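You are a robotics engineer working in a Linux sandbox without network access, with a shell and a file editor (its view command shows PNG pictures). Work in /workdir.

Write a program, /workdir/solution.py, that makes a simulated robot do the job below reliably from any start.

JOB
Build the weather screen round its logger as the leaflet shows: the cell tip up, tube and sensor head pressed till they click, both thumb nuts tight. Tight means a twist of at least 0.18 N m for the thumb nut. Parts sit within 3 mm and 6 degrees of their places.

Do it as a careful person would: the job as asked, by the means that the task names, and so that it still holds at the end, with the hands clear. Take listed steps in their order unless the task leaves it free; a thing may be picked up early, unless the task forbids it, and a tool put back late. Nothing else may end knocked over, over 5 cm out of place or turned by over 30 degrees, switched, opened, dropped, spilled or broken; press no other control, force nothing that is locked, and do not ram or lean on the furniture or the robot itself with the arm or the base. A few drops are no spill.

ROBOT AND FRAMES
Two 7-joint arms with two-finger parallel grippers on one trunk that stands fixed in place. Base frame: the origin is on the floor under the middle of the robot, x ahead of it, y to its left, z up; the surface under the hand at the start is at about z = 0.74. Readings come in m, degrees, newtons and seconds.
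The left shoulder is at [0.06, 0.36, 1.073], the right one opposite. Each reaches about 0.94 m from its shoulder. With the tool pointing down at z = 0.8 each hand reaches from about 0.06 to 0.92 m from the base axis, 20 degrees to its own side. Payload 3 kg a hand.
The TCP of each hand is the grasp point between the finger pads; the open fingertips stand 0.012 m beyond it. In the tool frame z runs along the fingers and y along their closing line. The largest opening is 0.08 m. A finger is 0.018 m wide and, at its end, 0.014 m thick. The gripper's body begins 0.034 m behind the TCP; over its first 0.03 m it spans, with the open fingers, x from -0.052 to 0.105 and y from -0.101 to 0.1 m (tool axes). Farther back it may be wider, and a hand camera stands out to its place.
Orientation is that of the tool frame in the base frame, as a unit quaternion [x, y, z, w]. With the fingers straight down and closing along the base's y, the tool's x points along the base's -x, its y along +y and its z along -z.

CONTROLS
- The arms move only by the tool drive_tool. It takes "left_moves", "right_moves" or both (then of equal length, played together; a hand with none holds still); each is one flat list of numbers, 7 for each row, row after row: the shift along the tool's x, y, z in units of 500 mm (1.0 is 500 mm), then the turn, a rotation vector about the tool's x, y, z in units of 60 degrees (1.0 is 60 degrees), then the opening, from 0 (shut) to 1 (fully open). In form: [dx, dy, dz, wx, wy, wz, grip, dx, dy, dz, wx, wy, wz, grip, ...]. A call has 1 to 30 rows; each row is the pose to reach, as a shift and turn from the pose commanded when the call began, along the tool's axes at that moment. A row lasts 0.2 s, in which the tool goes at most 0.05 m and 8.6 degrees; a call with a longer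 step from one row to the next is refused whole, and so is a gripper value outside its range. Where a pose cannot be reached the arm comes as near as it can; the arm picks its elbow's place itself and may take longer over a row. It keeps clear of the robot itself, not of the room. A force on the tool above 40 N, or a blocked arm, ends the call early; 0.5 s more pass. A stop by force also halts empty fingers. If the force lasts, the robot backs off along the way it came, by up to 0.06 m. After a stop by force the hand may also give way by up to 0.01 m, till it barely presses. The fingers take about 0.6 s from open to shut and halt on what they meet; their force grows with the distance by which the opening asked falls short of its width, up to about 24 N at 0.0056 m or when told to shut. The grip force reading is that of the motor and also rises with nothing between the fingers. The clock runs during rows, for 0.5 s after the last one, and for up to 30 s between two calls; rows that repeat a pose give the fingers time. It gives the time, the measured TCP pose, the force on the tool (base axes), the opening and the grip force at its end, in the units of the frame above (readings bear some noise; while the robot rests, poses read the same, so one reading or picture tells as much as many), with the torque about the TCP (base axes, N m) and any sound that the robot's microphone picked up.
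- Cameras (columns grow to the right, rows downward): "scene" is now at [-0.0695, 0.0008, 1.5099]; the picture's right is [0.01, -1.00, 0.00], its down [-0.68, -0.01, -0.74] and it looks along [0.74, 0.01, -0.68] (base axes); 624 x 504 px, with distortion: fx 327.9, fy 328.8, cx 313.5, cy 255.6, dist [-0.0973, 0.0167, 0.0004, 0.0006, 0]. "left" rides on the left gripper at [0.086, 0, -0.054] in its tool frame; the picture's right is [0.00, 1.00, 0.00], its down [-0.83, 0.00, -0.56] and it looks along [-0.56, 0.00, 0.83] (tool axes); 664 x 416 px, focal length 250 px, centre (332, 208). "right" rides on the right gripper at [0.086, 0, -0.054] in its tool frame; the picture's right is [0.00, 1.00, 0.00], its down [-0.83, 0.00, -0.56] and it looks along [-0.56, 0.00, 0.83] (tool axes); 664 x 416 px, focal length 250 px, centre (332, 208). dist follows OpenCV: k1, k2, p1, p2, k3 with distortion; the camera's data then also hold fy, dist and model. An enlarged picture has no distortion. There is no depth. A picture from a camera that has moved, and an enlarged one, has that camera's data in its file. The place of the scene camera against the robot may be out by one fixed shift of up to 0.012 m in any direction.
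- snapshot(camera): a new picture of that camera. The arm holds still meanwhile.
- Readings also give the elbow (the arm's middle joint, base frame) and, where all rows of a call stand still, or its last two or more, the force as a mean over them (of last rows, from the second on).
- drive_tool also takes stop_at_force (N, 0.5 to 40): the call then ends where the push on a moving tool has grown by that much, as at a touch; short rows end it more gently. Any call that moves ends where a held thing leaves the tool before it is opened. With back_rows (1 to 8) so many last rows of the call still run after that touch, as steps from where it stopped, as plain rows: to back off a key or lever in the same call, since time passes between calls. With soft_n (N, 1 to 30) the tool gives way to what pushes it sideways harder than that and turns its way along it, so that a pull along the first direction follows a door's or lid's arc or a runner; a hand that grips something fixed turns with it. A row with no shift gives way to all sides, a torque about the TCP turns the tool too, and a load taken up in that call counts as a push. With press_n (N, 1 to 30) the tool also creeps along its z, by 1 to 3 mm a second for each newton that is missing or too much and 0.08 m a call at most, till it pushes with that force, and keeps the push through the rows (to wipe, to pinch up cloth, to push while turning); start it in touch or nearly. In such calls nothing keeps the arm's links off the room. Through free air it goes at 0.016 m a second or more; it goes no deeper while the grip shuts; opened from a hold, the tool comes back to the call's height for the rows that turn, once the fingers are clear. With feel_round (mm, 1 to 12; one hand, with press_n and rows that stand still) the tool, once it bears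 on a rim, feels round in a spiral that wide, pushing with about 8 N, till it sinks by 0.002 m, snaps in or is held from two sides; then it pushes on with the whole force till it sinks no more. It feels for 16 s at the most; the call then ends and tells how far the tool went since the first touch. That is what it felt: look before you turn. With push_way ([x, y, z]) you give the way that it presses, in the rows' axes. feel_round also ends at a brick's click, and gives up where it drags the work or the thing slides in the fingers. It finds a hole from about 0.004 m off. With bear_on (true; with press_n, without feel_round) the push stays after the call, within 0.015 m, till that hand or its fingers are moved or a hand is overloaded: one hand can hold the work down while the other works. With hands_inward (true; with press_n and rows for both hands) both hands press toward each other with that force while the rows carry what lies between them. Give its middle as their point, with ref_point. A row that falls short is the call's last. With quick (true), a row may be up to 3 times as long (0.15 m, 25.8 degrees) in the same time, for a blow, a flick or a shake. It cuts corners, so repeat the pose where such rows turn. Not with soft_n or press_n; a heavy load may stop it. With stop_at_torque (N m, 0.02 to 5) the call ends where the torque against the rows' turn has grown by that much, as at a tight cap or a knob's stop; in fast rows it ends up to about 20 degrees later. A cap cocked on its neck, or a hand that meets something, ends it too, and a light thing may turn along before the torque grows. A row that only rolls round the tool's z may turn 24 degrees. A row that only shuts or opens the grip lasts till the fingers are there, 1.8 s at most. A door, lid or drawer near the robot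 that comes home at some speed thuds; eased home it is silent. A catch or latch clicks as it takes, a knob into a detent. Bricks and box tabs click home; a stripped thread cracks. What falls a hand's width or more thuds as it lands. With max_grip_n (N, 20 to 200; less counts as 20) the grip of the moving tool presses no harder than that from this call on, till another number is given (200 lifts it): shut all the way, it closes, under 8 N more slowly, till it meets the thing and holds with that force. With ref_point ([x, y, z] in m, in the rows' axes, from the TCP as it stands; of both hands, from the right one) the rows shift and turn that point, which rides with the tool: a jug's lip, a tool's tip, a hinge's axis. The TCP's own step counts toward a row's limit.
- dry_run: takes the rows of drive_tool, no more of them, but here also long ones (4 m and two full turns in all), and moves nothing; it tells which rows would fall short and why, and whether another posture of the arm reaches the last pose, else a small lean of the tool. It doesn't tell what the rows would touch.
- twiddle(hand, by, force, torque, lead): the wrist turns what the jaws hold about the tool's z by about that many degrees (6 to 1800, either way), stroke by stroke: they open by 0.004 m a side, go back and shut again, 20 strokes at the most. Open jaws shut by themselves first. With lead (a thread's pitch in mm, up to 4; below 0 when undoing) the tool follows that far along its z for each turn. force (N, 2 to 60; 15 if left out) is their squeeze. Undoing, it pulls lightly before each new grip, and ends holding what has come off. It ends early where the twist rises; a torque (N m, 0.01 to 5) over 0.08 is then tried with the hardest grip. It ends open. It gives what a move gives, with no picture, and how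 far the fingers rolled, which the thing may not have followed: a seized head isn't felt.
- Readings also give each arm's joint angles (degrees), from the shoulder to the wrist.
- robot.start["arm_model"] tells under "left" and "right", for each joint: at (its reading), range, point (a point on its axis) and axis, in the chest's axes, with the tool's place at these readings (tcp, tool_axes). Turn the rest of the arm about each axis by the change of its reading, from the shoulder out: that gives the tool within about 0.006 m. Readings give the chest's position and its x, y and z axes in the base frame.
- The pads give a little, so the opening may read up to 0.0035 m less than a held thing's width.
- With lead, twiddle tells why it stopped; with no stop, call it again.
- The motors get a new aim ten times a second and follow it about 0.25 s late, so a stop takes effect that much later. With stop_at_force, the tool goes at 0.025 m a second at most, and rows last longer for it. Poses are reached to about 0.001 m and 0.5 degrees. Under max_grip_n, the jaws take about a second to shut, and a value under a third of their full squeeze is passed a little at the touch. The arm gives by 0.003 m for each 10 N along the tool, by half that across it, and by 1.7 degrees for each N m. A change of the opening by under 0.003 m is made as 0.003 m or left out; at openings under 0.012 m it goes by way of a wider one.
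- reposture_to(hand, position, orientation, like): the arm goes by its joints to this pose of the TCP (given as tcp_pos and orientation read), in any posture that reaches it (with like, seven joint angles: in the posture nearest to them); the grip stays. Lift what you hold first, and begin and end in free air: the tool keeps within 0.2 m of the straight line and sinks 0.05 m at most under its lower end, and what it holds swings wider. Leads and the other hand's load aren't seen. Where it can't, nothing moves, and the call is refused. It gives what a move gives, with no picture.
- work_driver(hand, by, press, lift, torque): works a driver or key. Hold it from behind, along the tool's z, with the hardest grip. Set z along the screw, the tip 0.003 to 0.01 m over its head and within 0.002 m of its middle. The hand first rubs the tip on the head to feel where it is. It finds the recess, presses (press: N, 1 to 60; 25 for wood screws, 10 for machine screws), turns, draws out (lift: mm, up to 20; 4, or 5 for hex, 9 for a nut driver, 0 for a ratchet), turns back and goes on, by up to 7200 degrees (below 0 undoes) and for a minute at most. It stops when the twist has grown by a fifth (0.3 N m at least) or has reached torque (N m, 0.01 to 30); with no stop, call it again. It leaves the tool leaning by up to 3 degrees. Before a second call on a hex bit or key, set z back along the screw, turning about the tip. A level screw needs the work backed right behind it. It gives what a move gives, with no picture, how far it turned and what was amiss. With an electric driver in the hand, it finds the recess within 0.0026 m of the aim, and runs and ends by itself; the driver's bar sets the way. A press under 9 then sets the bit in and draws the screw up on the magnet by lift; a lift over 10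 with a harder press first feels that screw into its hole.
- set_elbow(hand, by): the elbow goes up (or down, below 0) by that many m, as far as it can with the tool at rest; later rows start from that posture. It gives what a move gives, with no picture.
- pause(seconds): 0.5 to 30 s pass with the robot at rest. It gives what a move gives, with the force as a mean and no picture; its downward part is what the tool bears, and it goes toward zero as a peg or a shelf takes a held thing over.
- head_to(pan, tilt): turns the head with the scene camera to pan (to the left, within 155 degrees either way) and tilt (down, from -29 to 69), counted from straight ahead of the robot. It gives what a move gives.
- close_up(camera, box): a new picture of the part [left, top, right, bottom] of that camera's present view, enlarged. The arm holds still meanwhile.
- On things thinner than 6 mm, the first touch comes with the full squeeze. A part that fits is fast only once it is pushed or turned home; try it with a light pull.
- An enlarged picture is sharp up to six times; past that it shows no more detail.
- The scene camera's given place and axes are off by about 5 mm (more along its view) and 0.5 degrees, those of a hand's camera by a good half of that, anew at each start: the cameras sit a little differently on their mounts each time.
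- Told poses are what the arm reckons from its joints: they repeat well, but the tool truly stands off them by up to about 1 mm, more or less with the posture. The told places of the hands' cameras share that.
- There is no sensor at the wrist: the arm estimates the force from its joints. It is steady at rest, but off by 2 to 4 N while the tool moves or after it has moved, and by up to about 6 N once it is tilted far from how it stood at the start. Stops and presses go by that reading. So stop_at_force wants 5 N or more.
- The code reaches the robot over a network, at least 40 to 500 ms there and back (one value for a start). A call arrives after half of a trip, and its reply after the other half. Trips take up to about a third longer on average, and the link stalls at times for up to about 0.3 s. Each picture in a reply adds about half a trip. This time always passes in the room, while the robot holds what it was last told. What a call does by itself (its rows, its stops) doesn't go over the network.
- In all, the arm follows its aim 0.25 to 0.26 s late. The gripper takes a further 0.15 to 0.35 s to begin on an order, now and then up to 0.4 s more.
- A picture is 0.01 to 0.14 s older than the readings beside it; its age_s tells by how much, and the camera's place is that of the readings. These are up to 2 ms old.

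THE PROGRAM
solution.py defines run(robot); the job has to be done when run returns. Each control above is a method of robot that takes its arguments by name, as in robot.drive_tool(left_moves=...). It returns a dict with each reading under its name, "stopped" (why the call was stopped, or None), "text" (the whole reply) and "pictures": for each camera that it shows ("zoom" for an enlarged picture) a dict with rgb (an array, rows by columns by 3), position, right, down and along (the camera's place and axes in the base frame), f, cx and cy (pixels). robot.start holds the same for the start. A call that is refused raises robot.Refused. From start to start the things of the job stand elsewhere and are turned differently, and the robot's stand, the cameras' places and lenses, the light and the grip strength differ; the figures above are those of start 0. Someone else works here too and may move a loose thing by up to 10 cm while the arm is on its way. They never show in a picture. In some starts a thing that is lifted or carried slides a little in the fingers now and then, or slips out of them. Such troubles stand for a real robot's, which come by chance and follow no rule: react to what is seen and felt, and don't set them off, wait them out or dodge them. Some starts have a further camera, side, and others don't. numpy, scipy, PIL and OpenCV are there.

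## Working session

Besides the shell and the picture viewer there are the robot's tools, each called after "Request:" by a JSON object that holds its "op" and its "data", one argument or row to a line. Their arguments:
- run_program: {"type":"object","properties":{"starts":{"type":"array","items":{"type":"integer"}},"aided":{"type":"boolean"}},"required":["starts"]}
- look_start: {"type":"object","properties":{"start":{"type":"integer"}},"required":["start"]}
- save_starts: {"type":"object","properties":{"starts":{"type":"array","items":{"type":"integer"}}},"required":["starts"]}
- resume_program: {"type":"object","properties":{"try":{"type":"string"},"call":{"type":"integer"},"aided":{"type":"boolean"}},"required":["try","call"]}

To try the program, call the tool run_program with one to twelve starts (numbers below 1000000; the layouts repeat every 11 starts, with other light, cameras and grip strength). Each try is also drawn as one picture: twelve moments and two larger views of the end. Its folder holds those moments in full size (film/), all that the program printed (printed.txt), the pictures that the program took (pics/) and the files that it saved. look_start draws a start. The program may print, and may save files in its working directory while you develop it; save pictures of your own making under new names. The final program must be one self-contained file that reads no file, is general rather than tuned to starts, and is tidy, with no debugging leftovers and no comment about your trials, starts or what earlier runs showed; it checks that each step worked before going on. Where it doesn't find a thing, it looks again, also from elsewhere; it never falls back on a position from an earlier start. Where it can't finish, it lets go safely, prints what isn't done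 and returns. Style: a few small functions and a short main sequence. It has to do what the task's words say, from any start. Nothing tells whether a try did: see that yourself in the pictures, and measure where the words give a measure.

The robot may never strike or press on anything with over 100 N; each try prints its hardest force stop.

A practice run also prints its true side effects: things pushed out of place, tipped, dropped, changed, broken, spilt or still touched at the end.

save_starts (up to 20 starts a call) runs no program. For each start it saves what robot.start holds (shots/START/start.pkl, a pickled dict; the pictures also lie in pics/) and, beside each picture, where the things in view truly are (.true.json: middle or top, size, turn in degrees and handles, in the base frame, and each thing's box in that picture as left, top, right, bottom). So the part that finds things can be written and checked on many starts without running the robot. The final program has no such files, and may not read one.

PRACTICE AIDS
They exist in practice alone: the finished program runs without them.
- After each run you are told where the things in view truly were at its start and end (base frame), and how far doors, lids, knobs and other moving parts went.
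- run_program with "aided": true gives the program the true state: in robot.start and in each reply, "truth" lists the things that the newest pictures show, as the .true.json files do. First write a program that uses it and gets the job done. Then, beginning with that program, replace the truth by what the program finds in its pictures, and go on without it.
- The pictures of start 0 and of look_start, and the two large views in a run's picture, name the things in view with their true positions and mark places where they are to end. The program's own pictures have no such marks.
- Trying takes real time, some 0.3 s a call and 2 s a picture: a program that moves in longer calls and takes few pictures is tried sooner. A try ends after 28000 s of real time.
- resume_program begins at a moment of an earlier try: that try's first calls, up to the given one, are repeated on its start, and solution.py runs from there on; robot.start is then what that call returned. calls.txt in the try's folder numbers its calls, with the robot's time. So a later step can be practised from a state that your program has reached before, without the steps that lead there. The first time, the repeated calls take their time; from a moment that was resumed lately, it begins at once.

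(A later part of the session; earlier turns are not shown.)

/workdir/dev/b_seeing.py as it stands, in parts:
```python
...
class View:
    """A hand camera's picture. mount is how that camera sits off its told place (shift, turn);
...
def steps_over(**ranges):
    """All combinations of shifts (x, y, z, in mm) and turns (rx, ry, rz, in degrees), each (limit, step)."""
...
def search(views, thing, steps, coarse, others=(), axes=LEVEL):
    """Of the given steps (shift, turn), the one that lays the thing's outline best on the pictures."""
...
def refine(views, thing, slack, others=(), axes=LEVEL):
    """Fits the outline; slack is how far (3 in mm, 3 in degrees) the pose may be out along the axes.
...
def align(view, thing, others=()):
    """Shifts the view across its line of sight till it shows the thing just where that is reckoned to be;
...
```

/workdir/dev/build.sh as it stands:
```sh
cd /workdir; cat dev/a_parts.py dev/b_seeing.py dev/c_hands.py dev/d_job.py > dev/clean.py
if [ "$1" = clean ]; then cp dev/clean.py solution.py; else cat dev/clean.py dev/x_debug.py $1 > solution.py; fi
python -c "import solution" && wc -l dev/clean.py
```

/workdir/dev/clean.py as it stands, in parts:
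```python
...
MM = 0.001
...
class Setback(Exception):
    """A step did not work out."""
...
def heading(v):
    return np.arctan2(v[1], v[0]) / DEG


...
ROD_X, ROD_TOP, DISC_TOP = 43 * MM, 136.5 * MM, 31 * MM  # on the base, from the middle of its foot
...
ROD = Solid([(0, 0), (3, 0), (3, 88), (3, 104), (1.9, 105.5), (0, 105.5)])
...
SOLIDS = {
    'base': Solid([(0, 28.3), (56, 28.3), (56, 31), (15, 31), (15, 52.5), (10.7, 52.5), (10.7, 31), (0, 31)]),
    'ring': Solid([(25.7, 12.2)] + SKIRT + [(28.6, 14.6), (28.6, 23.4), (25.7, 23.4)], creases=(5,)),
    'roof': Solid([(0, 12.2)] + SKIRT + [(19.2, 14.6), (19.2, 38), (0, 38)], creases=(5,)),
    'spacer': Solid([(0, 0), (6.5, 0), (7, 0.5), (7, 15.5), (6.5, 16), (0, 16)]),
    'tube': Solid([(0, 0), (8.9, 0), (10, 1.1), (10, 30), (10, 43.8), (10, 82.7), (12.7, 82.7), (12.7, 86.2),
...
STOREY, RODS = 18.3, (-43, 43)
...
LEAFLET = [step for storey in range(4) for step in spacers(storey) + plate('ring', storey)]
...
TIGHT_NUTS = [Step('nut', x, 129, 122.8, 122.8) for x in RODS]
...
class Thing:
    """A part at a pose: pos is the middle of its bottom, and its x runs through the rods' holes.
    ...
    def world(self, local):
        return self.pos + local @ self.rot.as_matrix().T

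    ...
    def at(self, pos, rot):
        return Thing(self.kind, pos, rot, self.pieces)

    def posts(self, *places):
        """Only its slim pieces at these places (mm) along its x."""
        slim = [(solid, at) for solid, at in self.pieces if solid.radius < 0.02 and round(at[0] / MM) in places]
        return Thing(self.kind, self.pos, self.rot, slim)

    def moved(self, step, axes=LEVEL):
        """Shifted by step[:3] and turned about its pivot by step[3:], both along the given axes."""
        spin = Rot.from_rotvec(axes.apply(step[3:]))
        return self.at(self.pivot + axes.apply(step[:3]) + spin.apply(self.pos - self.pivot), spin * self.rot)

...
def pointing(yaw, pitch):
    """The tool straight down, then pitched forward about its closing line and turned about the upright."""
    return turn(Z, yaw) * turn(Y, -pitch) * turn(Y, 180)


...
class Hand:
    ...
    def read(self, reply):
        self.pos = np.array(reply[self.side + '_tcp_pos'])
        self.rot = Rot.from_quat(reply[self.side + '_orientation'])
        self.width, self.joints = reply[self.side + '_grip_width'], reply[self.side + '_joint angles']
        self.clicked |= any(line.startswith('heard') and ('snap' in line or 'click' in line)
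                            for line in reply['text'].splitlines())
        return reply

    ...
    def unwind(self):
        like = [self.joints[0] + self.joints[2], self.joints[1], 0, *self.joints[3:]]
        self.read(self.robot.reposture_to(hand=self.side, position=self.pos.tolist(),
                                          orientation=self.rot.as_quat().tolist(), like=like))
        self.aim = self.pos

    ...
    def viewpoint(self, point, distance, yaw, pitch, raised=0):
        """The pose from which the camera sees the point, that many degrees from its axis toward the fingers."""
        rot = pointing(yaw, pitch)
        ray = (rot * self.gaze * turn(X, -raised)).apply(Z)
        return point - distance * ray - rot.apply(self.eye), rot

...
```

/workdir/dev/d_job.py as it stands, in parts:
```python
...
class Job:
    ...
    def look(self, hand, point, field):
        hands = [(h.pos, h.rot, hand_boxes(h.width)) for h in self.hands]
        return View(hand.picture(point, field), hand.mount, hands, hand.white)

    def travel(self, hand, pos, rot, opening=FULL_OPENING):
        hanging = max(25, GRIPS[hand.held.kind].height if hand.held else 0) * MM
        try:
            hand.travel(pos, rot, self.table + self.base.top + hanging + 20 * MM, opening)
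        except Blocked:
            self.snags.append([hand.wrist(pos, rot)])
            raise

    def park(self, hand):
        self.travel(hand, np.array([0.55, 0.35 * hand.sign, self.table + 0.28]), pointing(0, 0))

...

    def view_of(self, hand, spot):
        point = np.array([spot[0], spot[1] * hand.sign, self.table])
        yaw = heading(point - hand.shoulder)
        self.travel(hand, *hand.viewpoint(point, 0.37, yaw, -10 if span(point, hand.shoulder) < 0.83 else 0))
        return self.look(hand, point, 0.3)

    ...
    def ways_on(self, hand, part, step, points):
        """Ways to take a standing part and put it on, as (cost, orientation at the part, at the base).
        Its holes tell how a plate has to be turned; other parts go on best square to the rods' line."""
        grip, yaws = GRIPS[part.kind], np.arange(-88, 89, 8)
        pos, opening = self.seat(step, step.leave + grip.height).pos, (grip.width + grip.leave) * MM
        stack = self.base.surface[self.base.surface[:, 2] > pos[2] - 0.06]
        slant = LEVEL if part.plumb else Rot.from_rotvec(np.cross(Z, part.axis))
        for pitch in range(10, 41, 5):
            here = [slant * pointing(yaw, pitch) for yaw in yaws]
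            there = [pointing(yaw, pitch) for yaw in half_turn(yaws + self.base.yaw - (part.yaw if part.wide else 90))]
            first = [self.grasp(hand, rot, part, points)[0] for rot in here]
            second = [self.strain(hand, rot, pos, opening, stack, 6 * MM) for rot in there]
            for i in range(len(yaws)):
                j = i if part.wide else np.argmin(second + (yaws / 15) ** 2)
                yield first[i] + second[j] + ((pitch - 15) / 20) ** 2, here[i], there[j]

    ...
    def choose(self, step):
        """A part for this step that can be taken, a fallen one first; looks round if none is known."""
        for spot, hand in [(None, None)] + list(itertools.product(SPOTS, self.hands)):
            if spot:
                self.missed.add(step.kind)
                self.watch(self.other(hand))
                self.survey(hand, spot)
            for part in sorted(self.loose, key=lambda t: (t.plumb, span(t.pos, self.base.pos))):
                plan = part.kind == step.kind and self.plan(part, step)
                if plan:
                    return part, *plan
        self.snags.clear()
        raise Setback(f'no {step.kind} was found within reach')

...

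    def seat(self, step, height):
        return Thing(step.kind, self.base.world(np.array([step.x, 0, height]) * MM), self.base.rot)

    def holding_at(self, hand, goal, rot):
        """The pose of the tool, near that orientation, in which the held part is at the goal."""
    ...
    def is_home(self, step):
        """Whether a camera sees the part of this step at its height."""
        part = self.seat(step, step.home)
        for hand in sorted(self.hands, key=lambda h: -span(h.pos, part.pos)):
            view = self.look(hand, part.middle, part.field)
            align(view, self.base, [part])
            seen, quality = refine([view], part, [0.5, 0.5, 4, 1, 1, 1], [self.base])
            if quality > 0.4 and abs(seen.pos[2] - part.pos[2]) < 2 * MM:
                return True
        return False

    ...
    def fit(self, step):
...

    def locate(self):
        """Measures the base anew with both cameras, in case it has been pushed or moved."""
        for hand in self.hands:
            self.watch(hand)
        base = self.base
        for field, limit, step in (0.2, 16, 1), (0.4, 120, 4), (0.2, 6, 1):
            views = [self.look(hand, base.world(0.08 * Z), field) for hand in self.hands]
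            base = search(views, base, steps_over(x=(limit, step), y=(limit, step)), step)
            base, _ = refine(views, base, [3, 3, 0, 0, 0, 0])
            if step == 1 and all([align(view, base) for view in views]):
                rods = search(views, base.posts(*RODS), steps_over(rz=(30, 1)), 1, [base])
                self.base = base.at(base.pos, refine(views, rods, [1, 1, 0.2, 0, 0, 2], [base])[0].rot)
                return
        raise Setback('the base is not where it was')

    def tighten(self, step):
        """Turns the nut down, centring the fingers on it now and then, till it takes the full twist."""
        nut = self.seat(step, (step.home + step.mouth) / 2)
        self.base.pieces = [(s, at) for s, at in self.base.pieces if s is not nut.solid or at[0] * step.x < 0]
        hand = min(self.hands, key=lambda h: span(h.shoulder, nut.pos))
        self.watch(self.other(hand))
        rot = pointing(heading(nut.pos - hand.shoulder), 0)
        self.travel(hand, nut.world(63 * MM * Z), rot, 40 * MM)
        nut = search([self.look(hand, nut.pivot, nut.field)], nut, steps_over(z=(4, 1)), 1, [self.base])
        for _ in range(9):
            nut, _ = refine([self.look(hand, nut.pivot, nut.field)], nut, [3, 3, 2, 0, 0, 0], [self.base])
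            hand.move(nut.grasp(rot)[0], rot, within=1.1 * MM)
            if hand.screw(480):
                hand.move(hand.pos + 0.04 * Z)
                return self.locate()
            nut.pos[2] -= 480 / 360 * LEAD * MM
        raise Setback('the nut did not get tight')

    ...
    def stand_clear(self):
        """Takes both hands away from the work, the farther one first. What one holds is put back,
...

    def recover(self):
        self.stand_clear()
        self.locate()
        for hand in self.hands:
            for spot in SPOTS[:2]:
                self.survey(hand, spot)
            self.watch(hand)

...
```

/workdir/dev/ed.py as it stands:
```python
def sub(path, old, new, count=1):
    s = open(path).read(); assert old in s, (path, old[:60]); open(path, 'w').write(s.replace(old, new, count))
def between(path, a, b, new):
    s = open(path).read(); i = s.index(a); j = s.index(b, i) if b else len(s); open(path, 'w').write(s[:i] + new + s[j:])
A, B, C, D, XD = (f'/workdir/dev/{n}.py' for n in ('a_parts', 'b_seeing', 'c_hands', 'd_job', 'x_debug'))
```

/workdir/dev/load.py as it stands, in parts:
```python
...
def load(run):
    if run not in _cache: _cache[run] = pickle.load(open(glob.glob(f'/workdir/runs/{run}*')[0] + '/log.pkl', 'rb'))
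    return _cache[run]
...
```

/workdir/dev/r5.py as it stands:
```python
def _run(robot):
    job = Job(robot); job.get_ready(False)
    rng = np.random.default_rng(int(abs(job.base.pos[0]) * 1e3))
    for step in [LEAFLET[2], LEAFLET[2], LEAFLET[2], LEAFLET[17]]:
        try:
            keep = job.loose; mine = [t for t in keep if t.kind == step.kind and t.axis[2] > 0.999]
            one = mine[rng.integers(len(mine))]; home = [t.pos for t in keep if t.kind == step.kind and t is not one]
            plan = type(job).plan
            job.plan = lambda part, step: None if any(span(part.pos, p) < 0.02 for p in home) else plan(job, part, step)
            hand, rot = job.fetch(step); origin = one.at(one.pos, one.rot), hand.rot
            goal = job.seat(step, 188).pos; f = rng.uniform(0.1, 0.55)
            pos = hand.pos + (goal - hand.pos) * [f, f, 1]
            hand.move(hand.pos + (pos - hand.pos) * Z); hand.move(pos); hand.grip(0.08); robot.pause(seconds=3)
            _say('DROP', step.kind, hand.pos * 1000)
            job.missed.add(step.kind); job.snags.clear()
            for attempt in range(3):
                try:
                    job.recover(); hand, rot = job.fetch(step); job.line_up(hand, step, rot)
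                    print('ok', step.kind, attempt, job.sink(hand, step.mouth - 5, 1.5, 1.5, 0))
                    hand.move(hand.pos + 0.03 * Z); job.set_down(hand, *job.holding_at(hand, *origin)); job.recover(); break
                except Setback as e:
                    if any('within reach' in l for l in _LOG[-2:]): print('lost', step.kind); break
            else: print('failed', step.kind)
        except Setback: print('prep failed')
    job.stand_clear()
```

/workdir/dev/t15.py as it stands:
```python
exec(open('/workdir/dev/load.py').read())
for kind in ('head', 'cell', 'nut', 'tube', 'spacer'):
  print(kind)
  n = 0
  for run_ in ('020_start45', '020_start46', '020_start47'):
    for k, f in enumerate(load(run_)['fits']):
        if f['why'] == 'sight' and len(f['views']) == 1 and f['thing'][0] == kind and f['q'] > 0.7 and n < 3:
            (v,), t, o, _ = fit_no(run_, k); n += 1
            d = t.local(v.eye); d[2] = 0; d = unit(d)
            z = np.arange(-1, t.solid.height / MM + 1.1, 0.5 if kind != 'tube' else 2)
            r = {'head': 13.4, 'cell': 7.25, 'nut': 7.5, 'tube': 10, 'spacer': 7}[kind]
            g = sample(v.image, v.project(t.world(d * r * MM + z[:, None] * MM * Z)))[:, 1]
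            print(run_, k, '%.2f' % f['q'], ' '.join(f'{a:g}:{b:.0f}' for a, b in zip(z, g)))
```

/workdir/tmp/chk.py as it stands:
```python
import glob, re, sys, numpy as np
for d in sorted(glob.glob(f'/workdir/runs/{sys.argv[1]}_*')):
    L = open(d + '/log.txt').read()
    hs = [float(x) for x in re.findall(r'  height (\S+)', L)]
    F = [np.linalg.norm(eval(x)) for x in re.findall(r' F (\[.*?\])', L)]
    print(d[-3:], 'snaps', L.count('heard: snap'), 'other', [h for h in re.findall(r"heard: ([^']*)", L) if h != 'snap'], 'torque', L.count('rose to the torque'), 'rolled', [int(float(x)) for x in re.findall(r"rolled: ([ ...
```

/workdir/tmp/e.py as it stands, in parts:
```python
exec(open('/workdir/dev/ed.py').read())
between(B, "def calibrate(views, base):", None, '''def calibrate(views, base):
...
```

```bash
cd /workdir; cat > tmp/e47.py <<'EOF'
exec(open('/workdir/dev/ed.py').read())
sub(D, '''    def seat(self, step, height):
        return Thing(step.kind, self.base.world(np.array([step.x, 0, height]) * MM), self.base.rot)

''', '')
s = open(D).read().replace('self.seat(', 'self.base.seat('); open(D, 'w').write(s)
sub(A, '''    def posts(self, *places):''', '''    def seat(self, step, height=None):
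        """The part of that step on it, at that height (mm) or else home."""
        return Thing(step.kind, self.world(np.array([step.x, 0, height or step.home]) * MM), self.rot)

    def posts(self, *places):''')
s = open(D).read().replace('seat(step, step.home)', 'seat(step)'); open(D, 'w').write(s)
between(D, '    def locate(self):', '    def tighten', '''    def locate(self, step):
        """Measures the base anew, in case it has been pushed or moved. The part of this step may be on it."""
        for hand in self.hands:
            self.watch(hand)
        base = self.base
        for field, limit, pace in (0.2, 16, 1), (0.4, 120, 4), (0.2, 6, 1):
            views = [self.look(hand, base.world(0.08 * Z), field) for hand in self.hands]
            base = search(views, base, steps_over(x=(limit, pace), y=(limit, pace)), pace, [base.seat(step)])
            base, _ = refine(views, base, [3, 3, 0, 0, 0, 0], [base.seat(step)])
            if pace == 1 and all([align(view, base, [base.seat(step)]) for view in views]):
                others = [base, base.seat(step)]
                rods = search(views, base.posts(*RODS), steps_over(rz=(30, 1)), 1, others)
                self.base = base.at(base.pos, refine(views, rods, [1, 1, 0.2, 0, 0, 2], others)[0].rot)
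                return
        raise Setback('the base is not where it was')

''')
sub(D, 'return self.locate()', 'return self.locate(step)')
sub(D, '''    def recover(self):
        self.stand_clear()
        self.locate()''', '''    def recover(self, step):
        self.missed.add(step.kind)
        self.stand_clear()
        self.locate(step)''')
sub(D, '''            self.missed.add(step.kind)
            self.recover()
''', '''            self.recover(step)
''')
between(D, '    def park(self, hand):', '    def view_of', '''    def withdraw(self, hand, pos, rot):
        """Brings the hand to a pose in free air, where the arm has room to unwind."""
        self.travel(hand, pos, rot)
        if hand.wound:
            hand.unwind()

    def park(self, hand):
        self.withdraw(hand, np.array([0.55, 0.35 * hand.sign, self.table + 0.28]), pointing(0, 0))

    def watch(self, hand, beside=0):
        """Brings the hand to where it sees the top of the rods, across the other hand's heading."""
        yaw = -hand.sign * np.clip(46 - hand.sign * beside, 32, 80)
        self.withdraw(hand, *hand.viewpoint(self.base.world(ROD_TOP * Z), 0.4, yaw, 22, 9))

''')
for p in XD, '/workdir/dev/r4.py', '/workdir/dev/r5.py':
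    s = open(p).read().replace('job.seat(', 'job.base.seat(').replace('job.recover()', 'job.recover(step)'); open(p, 'w').write(s)
EOF
python tmp/e47.py; sh dev/build.sh; awk 'length>120 {print FILENAME": "FNR": "$0}' dev/[abcd]_*.py; ls -t tmp/*.py | head -12; ls runs | tail -5
```

```text
1265 dev/clean.py
tmp/e47.py
tmp/t15.py
tmp/e.py
tmp/cal4.py
tmp/cal3.py
tmp/cal2.py
tmp/cal.py
tmp/mkcal.py
tmp/t14.py
tmp/t13.py
tmp/t11.py
tmp/t12.py
046_start98
046_start99
047_start104
048_start93
048_start98
```

```bash
cd /workdir; cat tmp/t15.py; ls runs/044_start90; grep -n "locate" runs/044_start90/log.txt | tail -12; ls dev
```

```text
exec(open('/workdir/dev/load.py').read())
d = '/workdir/runs/046_start98/pics/'; names = sorted(f for f in os.listdir(d) if f.endswith('zoom.png'))
def V(n, m=np.zeros(6)):
    pic = json.load(open(d + n[:-3] + 'json')); pic['position'] = np.array(pic['position']); pic['rgb'] = cv2.imread(d + n)[..., ::-1]; return View(pic, m)
base = Thing('base', [0.745, -0.015, 0.735], turn(Z, -91))
mr, base = calibrate([V(n) for n in names[1:6]], base); print(mr * 1000, base.pos * 1000, base.yaw)
ml, base = calibrate([V(n) for n in names[8:13]], base); print(ml * 1000, base.pos * 1000, base.yaw)
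for s in LEAFLET[:11]: base.pieces.append((SOLIDS[s.kind], np.array([s.x, 0, s.home]) * MM))
s = LEAFLET[11]; part = Thing('ring', base.world(np.array([0, 0, s.home]) * MM), base.rot); ims = []
old = np.array([-1.9, 0.4, -2.8, 2.7, 2.6, -4.5]) * MM
for m in old, mr:
    v = V('348_zoom.png', m); e = v.eye; ok = align(v, base, [part]); seen, q = refine([v], part, [0.5, 0.5, 4, 1, 1, 1], [base]); print('home', ok, (v.eye - e) * 1000, q, (seen.pos - part.pos) * 1000)
    ims.append(overlay(v, [base, seen]))
    for others in [], [part]:
        views = [V('356_zoom.png', m), V('357_zoom.png', ml)]
        b = search(views, base, steps_over(x=(16, 1), y=(16, 1)), 1, others); b, q = refine(views, b, [3, 3, 0, 0, 0, 0], others)
        print(' locate', len(others), (b.pos - base.pos) * 1000, round(q, 2), [(align(v, b, others), round(refine([v], b, [1, 1, .2, 0, 0, 0], others, v.frame)[1], 2)) for v in views])
    ims += [overlay(v, [b], [part]) for v in views]
sheet(ims, '/workdir/tmp/a.png', 3, 0.7)
calls.txt
film
film.png
log.pkl
log.txt
pics
printed.txt
solution.py
451: 959.2   fit289 v[103, 104] locate q=0.34 base [746.5 -22.1 740.3] tilt [0. 0.] yaw -98.4
454: 959.2   fit292 v[103, 104] locate q=0.72 base [746.3 -22.7 740.4] tilt [0. 0.] yaw -98.9
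469:1172.2   fit300 v[112, 113] locate q=0.37 base [746.1 -23.8 740.3] tilt [0. 0.] yaw -98.9
472:1172.2   fit303 v[112, 113] locate q=0.76 base [745.6 -23.7 740.3] tilt [0. 0.] yaw -99.2
_resume.py
a_parts.py
b_seeing.py
base_left.pkl
base_right.pkl
brief.py
build.sh
c_hands.py
clean.py
d_job.py
dbg.py
e1.py
e2.py
e3.py
e4.py
e5.py
e5lib.py
e6.py
e7.py
e8.py
e9.py
ed.py
ev.py
fit0.py
last.sh
lib0.py
lib1.py
load.py
m_base.py
m_parts.py
meas.py
mkresume.py
mock.py
mont.py
p1_vision.py
r1.py
r2.py
r3.py
r4.py
r5.py
r6.py
show.py
survey_data.py
t1.py
t10.py
t11.py
t12.py
t13.py
t14.py
t14b.py
t15.py
t16.py
t17.py
t18.py
t18b.py
t19.py
t2.py
t3.py
t4.py
t5.py
t6.py
t7.py
t8.py
t9.py
v034
v039
v042
v046
x_data.py
x_debug.py
```

```bash
cd /workdir; cat dev/load.py; cat > tmp/t16.py <<'EOF'
exec(open('/workdir/dev/load.py').read())
import glob, pickle, re
def unpack(p):
    kind, pos, q, pieces = p
    return Thing(kind, pos, Rot.from_quat(q), [(SOLIDS.get(n, ROD), at) for n, at in pieces])
for d in sorted(glob.glob('/workdir/runs/04[34]_*')):
    P = pickle.load(open(d + '/log.pkl', 'rb')); L = open(d + '/log.txt').read().split('\n')
    step = None; done = set()
    for l in L:
        m = re.search(r'STEP (\d+)', l)
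        if m: step = (LEAFLET + TIGHT_NUTS)[int(m[1])]
        m = re.search(r'fit(\d+) v\[(\d+), (\d+)\] locate q=(\S+)', l)
        if not m: continue
        f = P['fits'][int(m[1])]
        if m[2] in done:
            print('      old yaw %.1f q %.2f' % (unpack(f['thing']).yaw, f['q'])); continue
        done.add(m[2])
        base = unpack(f['start']); views = []
        for n in int(m[2]), int(m[3]):
            v = P['views'][n]; pic = dict(v['picture']); pic['rgb'] = cv2.imdecode(pic['rgb'], 1)
            views.append(View(pic, v['mount'], v['hands'], v['white']))
        y0 = base.yaw
        base = search(views, base, steps_over(x=(16, 1), y=(16, 1)), 1, [base.seat(step)])
        base, q = refine(views, base, [3, 3, 0, 0, 0, 0], [base.seat(step)])
        al = [(align(v, base, [base.seat(step)]), round(float(refine([v], base, [1, 1, .2, 0, 0, 0], [base.seat(step)], v.frame)[1]), 2)) for v in views]
        others = [base, base.seat(step)]
        rods = search(views, base.posts(*RODS), steps_over(rz=(30, 1)), 1, others)
        r, q2 = refine(views, rods, [1, 1, 0.2, 0, 0, 2], others)
        print(d[-3:], step.kind, step.x, 'dpos', (base.pos - unpack(f['thing']).pos) * 1000, 'q %.2f (old %.2f)' % (q, f['q']), al, 'yaw0 %.1f yaw %.1f q %.2f' % (y0, r.yaw, q2), end='')
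EOF
python tmp/t16.py
```

```text
for f in ('a_parts', 'b_seeing', 'c_hands', 'd_job'): exec(compile(open(f'/workdir/dev/{f}.py').read(), f, 'exec'))
import pickle, json, glob, time, sys, os
np.set_printoptions(precision=1, suppress=True, linewidth=200)
def overlay(view, things, others=(), sc=1, boxes=False):
    im = cv2.resize(view.picture['rgb'][..., ::-1], None, fx=sc, fy=sc, interpolation=cv2.INTER_CUBIC).copy()
    if boxes:
        for pos, rot, bs in view.hands:
            for b in bs:
                c = pos + rot.apply(np.array(list(itertools.product(*b.T))))
                if ((c - view.eye) @ view.axes[:, 2]).min() > 0.01:
                    cv2.polylines(im, [cv2.convexHull((view.project(c) * sc).astype(np.int32))], True, (255, 128, 0), 1)
    for k, t in enumerate(things):
        local, n = outline(view, t, list(others) + [o for o in things if o is not t])
        for u, v in view.project(t.world(local)):
            cv2.circle(im, (int(((u + .5) * sc - .5) * 16), int(((v + .5) * sc - .5) * 16)), 14, (0, 160, 0) if t.kind == 'base' else (0, 0, 255), -1, cv2.LINE_AA, 4)
    return cv2.rotate(im, cv2.ROTATE_180)
def label(im, text):
    cv2.rectangle(im, (0, 0), (len(text) * 9, 16), (0, 0, 0), -1); cv2.putText(im, text, (2, 12), 0, 0.45, (0, 255, 255), 1); return im
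def sheet(ims, out, cols=3, sc=1):
    H, W = int(416 * sc), int(664 * sc)
    ims = [cv2.resize(i, (W, H), interpolation=cv2.INTER_AREA) for i in ims]
    while len(ims) % cols: ims.append(ims[0] * 0)
    cv2.imwrite(out, np.vstack([np.hstack(ims[i:i + cols]) for i in range(0, len(ims), cols)]))
def unpack(t):
    return Thing(t[0], t[1], Rot.from_quat(t[2]), [(SOLIDS.get(n, ROD), at) for n, at in t[3]])
_cache = {}
def load(run):
    if run not in _cache: _cache[run] = pickle.load(open(glob.glob(f'/workdir/runs/{run}*')[0] + '/log.pkl', 'rb'))
    return _cache[run]
def view_no(run, no, eye=None, axes=None):
    e = load(run)['views'][no]; pic = dict(e['picture']); pic['rgb'] = cv2.imdecode(pic['rgb'], 1)
    v = View(pic, e['mount'], e['hands'], e['white']); v.no = no
    if eye is not None: v.eye, v.axes = eye, axes
    return v
def fit_no(run, k):
    f = load(run)['fits'][k]
    return [view_no(run, *v) for v in f['views']], unpack(f['thing']), [unpack(o) for o in f['others']], f
t79 nut -43 dpos [-0. -0.  0.] q 0.58 (old 0.55) [(np.True_, 0.56), (np.True_, 0.59)] yaw0 -98.0 yaw -98.5 q 0.95      old yaw -98.1 q 0.80
t79 nut 43 dpos [-0.  0.  0.] q 0.54 (old 0.50) [(np.True_, 0.63), (np.True_, 0.66)] yaw0 -98.1 yaw -98.1 q 0.91      old yaw -98.7 q 0.76
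t80 nut -43 dpos [0. 0. 0.] q 0.41 (old 0.38) [(np.True_, 0.65), (np.True_, 0.63)] yaw0 -96.1 yaw -96.5 q 0.84      old yaw -95.8 q 0.71
t80 nut 43 dpos [ 0. -0.  0.] q 0.45 (old 0.41) [(np.True_, 0.69), (np.True_, 0.7)] yaw0 -95.8 yaw -95.6 q 0.88      old yaw -96.1 q 0.74
t81 nut -43 dpos [-0.  0.  0.] q 0.37 (old 0.33) [(np.True_, 0.49), (np.True_, 0.64)] yaw0 -78.3 yaw -79.2 q 0.77      old yaw -77.7 q 0.71
t81 nut 43 dpos [-0. -0.  0.] q 0.41 (old 0.38) [(np.True_, 0.52), (np.True_, 0.68)] yaw0 -77.7 yaw -77.8 q 0.83      old yaw -75.5 q 0.71
t82 nut -43 dpos [-0.4 -2.2  0. ] q 0.32 (old 0.43) [(np.True_, 0.66), (np.True_, 0.62)] yaw0 -89.3 yaw -90.2 q 0.84      old yaw -90.1 q 0.76
t82 nut 43 dpos [ 0. -0.  0.] q 0.39 (old 0.36) [(np.True_, 0.52), (np.True_, 0.61)] yaw0 -90.1 yaw -89.3 q 0.82      old yaw -87.6 q 0.70
t83 nut -43 dpos [ 0. -0.  0.] q 0.43 (old 0.39) [(np.True_, 0.56), (np.True_, 0.65)] yaw0 -78.9 yaw -79.1 q 0.93      old yaw -77.5 q 0.78
t83 nut 43 dpos [-0.1  0.1  0. ] q 0.44 (old 0.43) [(np.True_, 0.57), (np.True_, 0.69)] yaw0 -77.5 yaw -77.8 q 0.84      old yaw -77.4 q 0.72
t84 ring 0 dpos [-0.   0.1  0. ] q 0.55 (old 0.49) [(np.True_, 0.63), (np.True_, 0.54)] yaw0 -83.3 yaw -83.6 q 0.78      old yaw -83.5 q 0.73
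t84 nut -43 dpos [-0. -0.  0.] q 0.45 (old 0.42) [(np.True_, 0.66), (np.True_, 0.6)] yaw0 -83.5 yaw -83.9 q 0.86      old yaw -81.9 q 0.73
t84 nut 43 dpos [ 0. -0.  0.] q 0.42 (old 0.38) [(np.True_, 0.59), (np.True_, 0.64)] yaw0 -81.9 yaw -82.4 q 0.86      old yaw -82.9 q 0.74
t85 nut -43 dpos [-0.1  0.1  0. ] q 0.40 (old 0.38) [(np.True_, 0.6), (np.True_, 0.6)] yaw0 -88.9 yaw -89.5 q 0.93      old yaw -90.3 q 0.79
t85 nut 43 dpos [ 0. -0.  0.] q 0.39 (old 0.36) [(np.True_, 0.58), (np.True_, 0.6)] yaw0 -90.3 yaw -89.2 q 0.87      old yaw -89.4 q 0.79
t86 ring 0 dpos [-0.4 -0.3  0. ] q 0.58 (old 0.63) [(np.True_, 0.51), (np.True_, 0.71)] yaw0 -101.8 yaw -101.7 q 0.71      old yaw -101.8 q 0.70
t86 ring 0 dpos [-0.7 -0.6  0. ] q 0.54 (old 0.61) [(np.True_, 0.62), (np.True_, 0.67)] yaw0 -101.9 yaw -101.8 q 0.81      old yaw -101.9 q 0.79
t86 nut -43 dpos [-0. -0.  0.] q 0.43 (old 0.41) [(np.True_, 0.61), (np.True_, 0.67)] yaw0 -101.4 yaw -101.9 q 0.82      old yaw -102.1 q 0.71
t86 nut 43 dpos [0. 0. 0.] q 0.44 (old 0.39) [(np.True_, 0.67), (np.True_, 0.67)] yaw0 -102.1 yaw -101.8 q 0.83      old yaw -103.2 q 0.69
t87 nut -43 dpos [ 0. -0.  0.] q 0.41 (old 0.39) [(np.True_, 0.46), (np.True_, 0.68)] yaw0 -92.5 yaw -92.6 q 0.78      old yaw -92.2 q 0.68
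t87 nut 43 dpos [ 0.1 -0.   0. ] q 0.40 (old 0.36) [(np.True_, 0.57), (np.True_, 0.63)] yaw0 -92.2 yaw -91.9 q 0.88      old yaw -92.0 q 0.75
t88 nut -43 dpos [-0.2 -0.4  0. ] q 0.35 (old 0.33) [(np.True_, 0.55), (np.True_, 0.52)] yaw0 -73.8 yaw -74.2 q 0.90      old yaw -73.5 q 0.74
t88 nut 43 dpos [ 0.1 -0.1  0. ] q 0.36 (old 0.34) [(np.True_, 0.53), (np.True_, 0.6)] yaw0 -73.5 yaw -73.7 q 0.83      old yaw -72.6 q 0.72
t89 nut -43 dpos [-0. -0.  0.] q 0.51 (old 0.48) [(np.True_, 0.63), (np.True_, 0.55)] yaw0 -93.6 yaw -93.9 q 0.88      old yaw -94.0 q 0.73
t89 nut 43 dpos [ 0. -0.  0.] q 0.54 (old 0.50) [(np.True_, 0.67), (np.True_, 0.64)] yaw0 -94.0 yaw -94.0 q 0.92      old yaw -93.8 q 0.75
t90 nut -43 dpos [-0.1 -0.   0. ] q 0.35 (old 0.34) [(np.True_, 0.65), (np.True_, 0.54)] yaw0 -98.4 yaw -99.0 q 0.84      old yaw -98.9 q 0.72
t90 nut 43 dpos [ 0. -0.  0.] q 0.40 (old 0.37) [(np.True_, 0.62), (np.True_, 0.6)] yaw0 -98.9 yaw -98.6 q 0.92      old yaw -99.2 q 0.76
t91 nut -43 dpos [ 0. -0.  0.] q 0.46 (old 0.42) [(np.True_, 0.62), (np.True_, 0.64)] yaw0 -96.8 yaw -96.7 q 0.84      old yaw -98.7 q 0.74
t91 nut 43 dpos [ 0.1 -0.1  0. ] q 0.41 (old 0.38) [(np.True_, 0.53), (np.True_, 0.52)] yaw0 -98.7 yaw -96.7 q 0.88      old yaw -97.2 q 0.78
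t92 ring 0 dpos [-0.5 -0.2  0. ] q 0.49 (old 0.51) [(np.True_, 0.59), (np.True_, 0.65)] yaw0 -78.9 yaw -78.9 q 0.78      old yaw -78.8 q 0.80
t92 nut -43 dpos [-0.2 -1.6  0. ] q 0.40 (old 0.41) [(np.True_, 0.64), (np.True_, 0.63)] yaw0 -78.1 yaw -78.6 q 0.91      old yaw -78.4 q 0.77
t92 nut 43 dpos [ 0. -0.  0.] q 0.45 (old 0.43) [(np.True_, 0.63), (np.True_, 0.7)] yaw0 -78.4 yaw -78.4 q 0.85      old yaw -79.0 q 0.75
```

Request:
{"op": "run_program", "data": {
  "starts": [104,98]
}}

```text
start 104: the program ran to its end; ended at 1227 s after 501 calls; force stops 0; side effects: none; picture: runs/049_start104/film.png
truly, at the start (base frame, m): screen base middle [0.746, -0.008, 0.808], turned -89.0 degrees; louvre ring middle [0.658, 0.168, 0.752], turned -76.0 degrees; louvre ring middle [0.673, 0.34, 0.752], turned -93.0 degrees; louvre ring middle [0.84, 0.164, 0.752], turned -75.0 degrees; louvre ring middle [0.868, 0.375, 0.752], turned -79.0 degrees; screen roof middle [0.791, -0.255, 0.759], turned -90.0 degrees; spacer middle [0.617, -0.209, 0.757], turned -91.0 degrees; spacer middle [0.616, -0.259, 0.757], turned -91.0 degrees; spacer middle [0.615, -0.309, 0.757], turned -91.0 degrees; spacer middle [0.614, -0.359, 0.757], turned -91.0 degrees; spacer middle [0.613, -0.409, 0.757], turned -91.0 degrees; spacer middle [0.667, -0.21, 0.757], turned -91.0 degrees; spacer middle [0.666, -0.26, 0.757], turned -91.0 degrees; spacer middle [0.665, -0.31, 0.757], turned -91.0 degrees; spacer middle [0.664, -0.36, 0.757], turned -91.0 degrees; spacer middle [0.663, -0.41, 0.757], turned -91.0 degrees
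truly, at the end (base frame, m): screen base middle [0.746, -0.008, 0.808], turned -89.0 degrees; louvre ring middle [0.746, -0.008, 0.787], turned -88.0 degrees; louvre ring middle [0.746, -0.007, 0.824], turned -89.0 degrees; louvre ring middle [0.746, -0.008, 0.805], turned -88.0 degrees; louvre ring middle [0.746, -0.008, 0.842], turned -89.0 degrees; screen roof middle [0.746, -0.007, 0.868], turned -89.0 degrees; spacer middle [0.747, -0.051, 0.779], turned -90.0 degrees; spacer middle [0.747, -0.05, 0.797], turned -91.0 degrees; spacer middle [0.747, -0.051, 0.816], turned -92.0 degrees; spacer middle [0.747, -0.051, 0.834], turned -90.0 degrees; spacer middle [0.744, 0.035, 0.779], turned -90.0 degrees; spacer middle [0.745, 0.035, 0.797], turned -89.0 degrees; spacer middle [0.745, 0.035, 0.816], turned -90.0 degrees; spacer middle [0.745, 0.035, 0.834], turned -90.0 degrees; logger cell middle [0.746, -0.008, 0.863], turned -86.0 degrees; logger tube middle [0.746, -0.008, 0.818], turned -85.0 degrees
The weather screen is built.
cpu 46 []

start 98: the program ran to its end; ended at 1134 s after 488 calls; force stops 0; side effects: none; picture: runs/049_start98/film.png
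truly, at the start (base frame, m): screen base middle [0.742, -0.019, 0.808], turned -92.0 degrees; louvre ring middle [0.647, 0.152, 0.752], turned -85.0 degrees; louvre ring middle [0.668, 0.37, 0.752], turned -120.0 degrees; louvre ring middle [0.828, 0.157, 0.752], turned -74.0 degrees; louvre ring middle [0.855, 0.377, 0.752], turned -91.0 degrees; screen roof middle [0.881, -0.247, 0.759], turned -100.0 degrees; spacer middle [0.658, -0.185, 0.757], turned -98.0 degrees; spacer middle [0.651, -0.235, 0.757], turned -98.0 degrees; spacer middle [0.644, -0.284, 0.757], turned -98.0 degrees; spacer middle [0.637, -0.334, 0.757], turned -98.0 degrees; spacer middle [0.63, -0.383, 0.757], turned -98.0 degrees; spacer middle [0.707, -0.192, 0.757], turned -98.0 degrees; spacer middle [0.7, -0.242, 0.757], turned -98.0 degrees; spacer middle [0.693, -0.291, 0.757], turned -98.0 degrees; spacer middle [0.686, -0.341, 0.757], turned -98.0 degrees; spacer middle [0.679, -0.39, 0.757], turned -98.0 degrees
truly, at the end (base frame, m): screen base middle [0.741, -0.019, 0.808], turned -91.0 degrees; louvre ring middle [0.742, -0.019, 0.787], turned -91.0 degrees; louvre ring middle [0.742, -0.02, 0.824], turned -92.0 degrees; louvre ring middle [0.741, -0.018, 0.805], turned -91.0 degrees; louvre ring middle [0.741, -0.019, 0.842], turned -92.0 degrees; screen roof middle [0.742, -0.018, 0.868], turned -92.0 degrees; spacer middle [0.74, -0.062, 0.779], turned -90.0 degrees; spacer middle [0.74, -0.062, 0.797], turned -99.0 degrees; spacer middle [0.741, -0.062, 0.816], turned -87.0 degrees; spacer middle [0.74, -0.062, 0.834], turned -88.0 degrees; spacer middle [0.74, -0.061, 0.853], turned -99.0 degrees; spacer middle [0.742, 0.024, 0.779], turned -106.0 degrees; spacer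 middle [0.742, 0.024, 0.797], turned -94.0 degrees; spacer middle [0.742, 0.024, 0.816], turned -99.0 degrees; spacer middle [0.742, 0.024, 0.834], turned -99.0 degrees; spacer middle [0.742, 0.024, 0.853], turned -102.0 degrees
The weather screen is built.
cpu 41 []
```

```bash
cd /workdir; python tmp/chk.py 049; grep calibrated runs/049_*/log.txt; mkdir -p dev/v049; cp dev/[abcd]_*.py dev/v049/
```

```text
104 snaps 2 other [] torque 2 rolled [265, 241] 10 heights -0.4..0.8 F 30 presses 2
t98 snaps 2 other [] torque 2 rolled [265, 242] 10 heights -0.6..0.6 F 30 presses 2
runs/049_start104/log.txt:  27.0 calibrated right [ 2.6  2.6  3.4 -6.3  4.6 -2.7] base [745.5  -7.9 739.9] tilt [0. 0.] yaw -89.4 [-4.9  0.  -1.2]
runs/049_start104/log.txt:  65.6 calibrated left [ 0.1  0.8 -1.   1.2 -2.1  5.7] base [745.7  -8.9 738.8] tilt [0. 0.] yaw -89.2 [ 2.  0. -7.]
runs/049_start98/log.txt:  25.4 calibrated right [-1.4  0.8 -4.6 -1.   0.6 -1.9] base [743.7 -20.3 739.6] tilt [0. 0.] yaw -91.7 [-3.7  0.  -0.8]
runs/049_start98/log.txt:  60.9 calibrated left [ 2.8  1.3 -1.6 -5.7  4.6 -0.1] base [742.6 -19.1 739.9] tilt [0. 0.] yaw -91.7 [-0.3  0.  -0.7]
```

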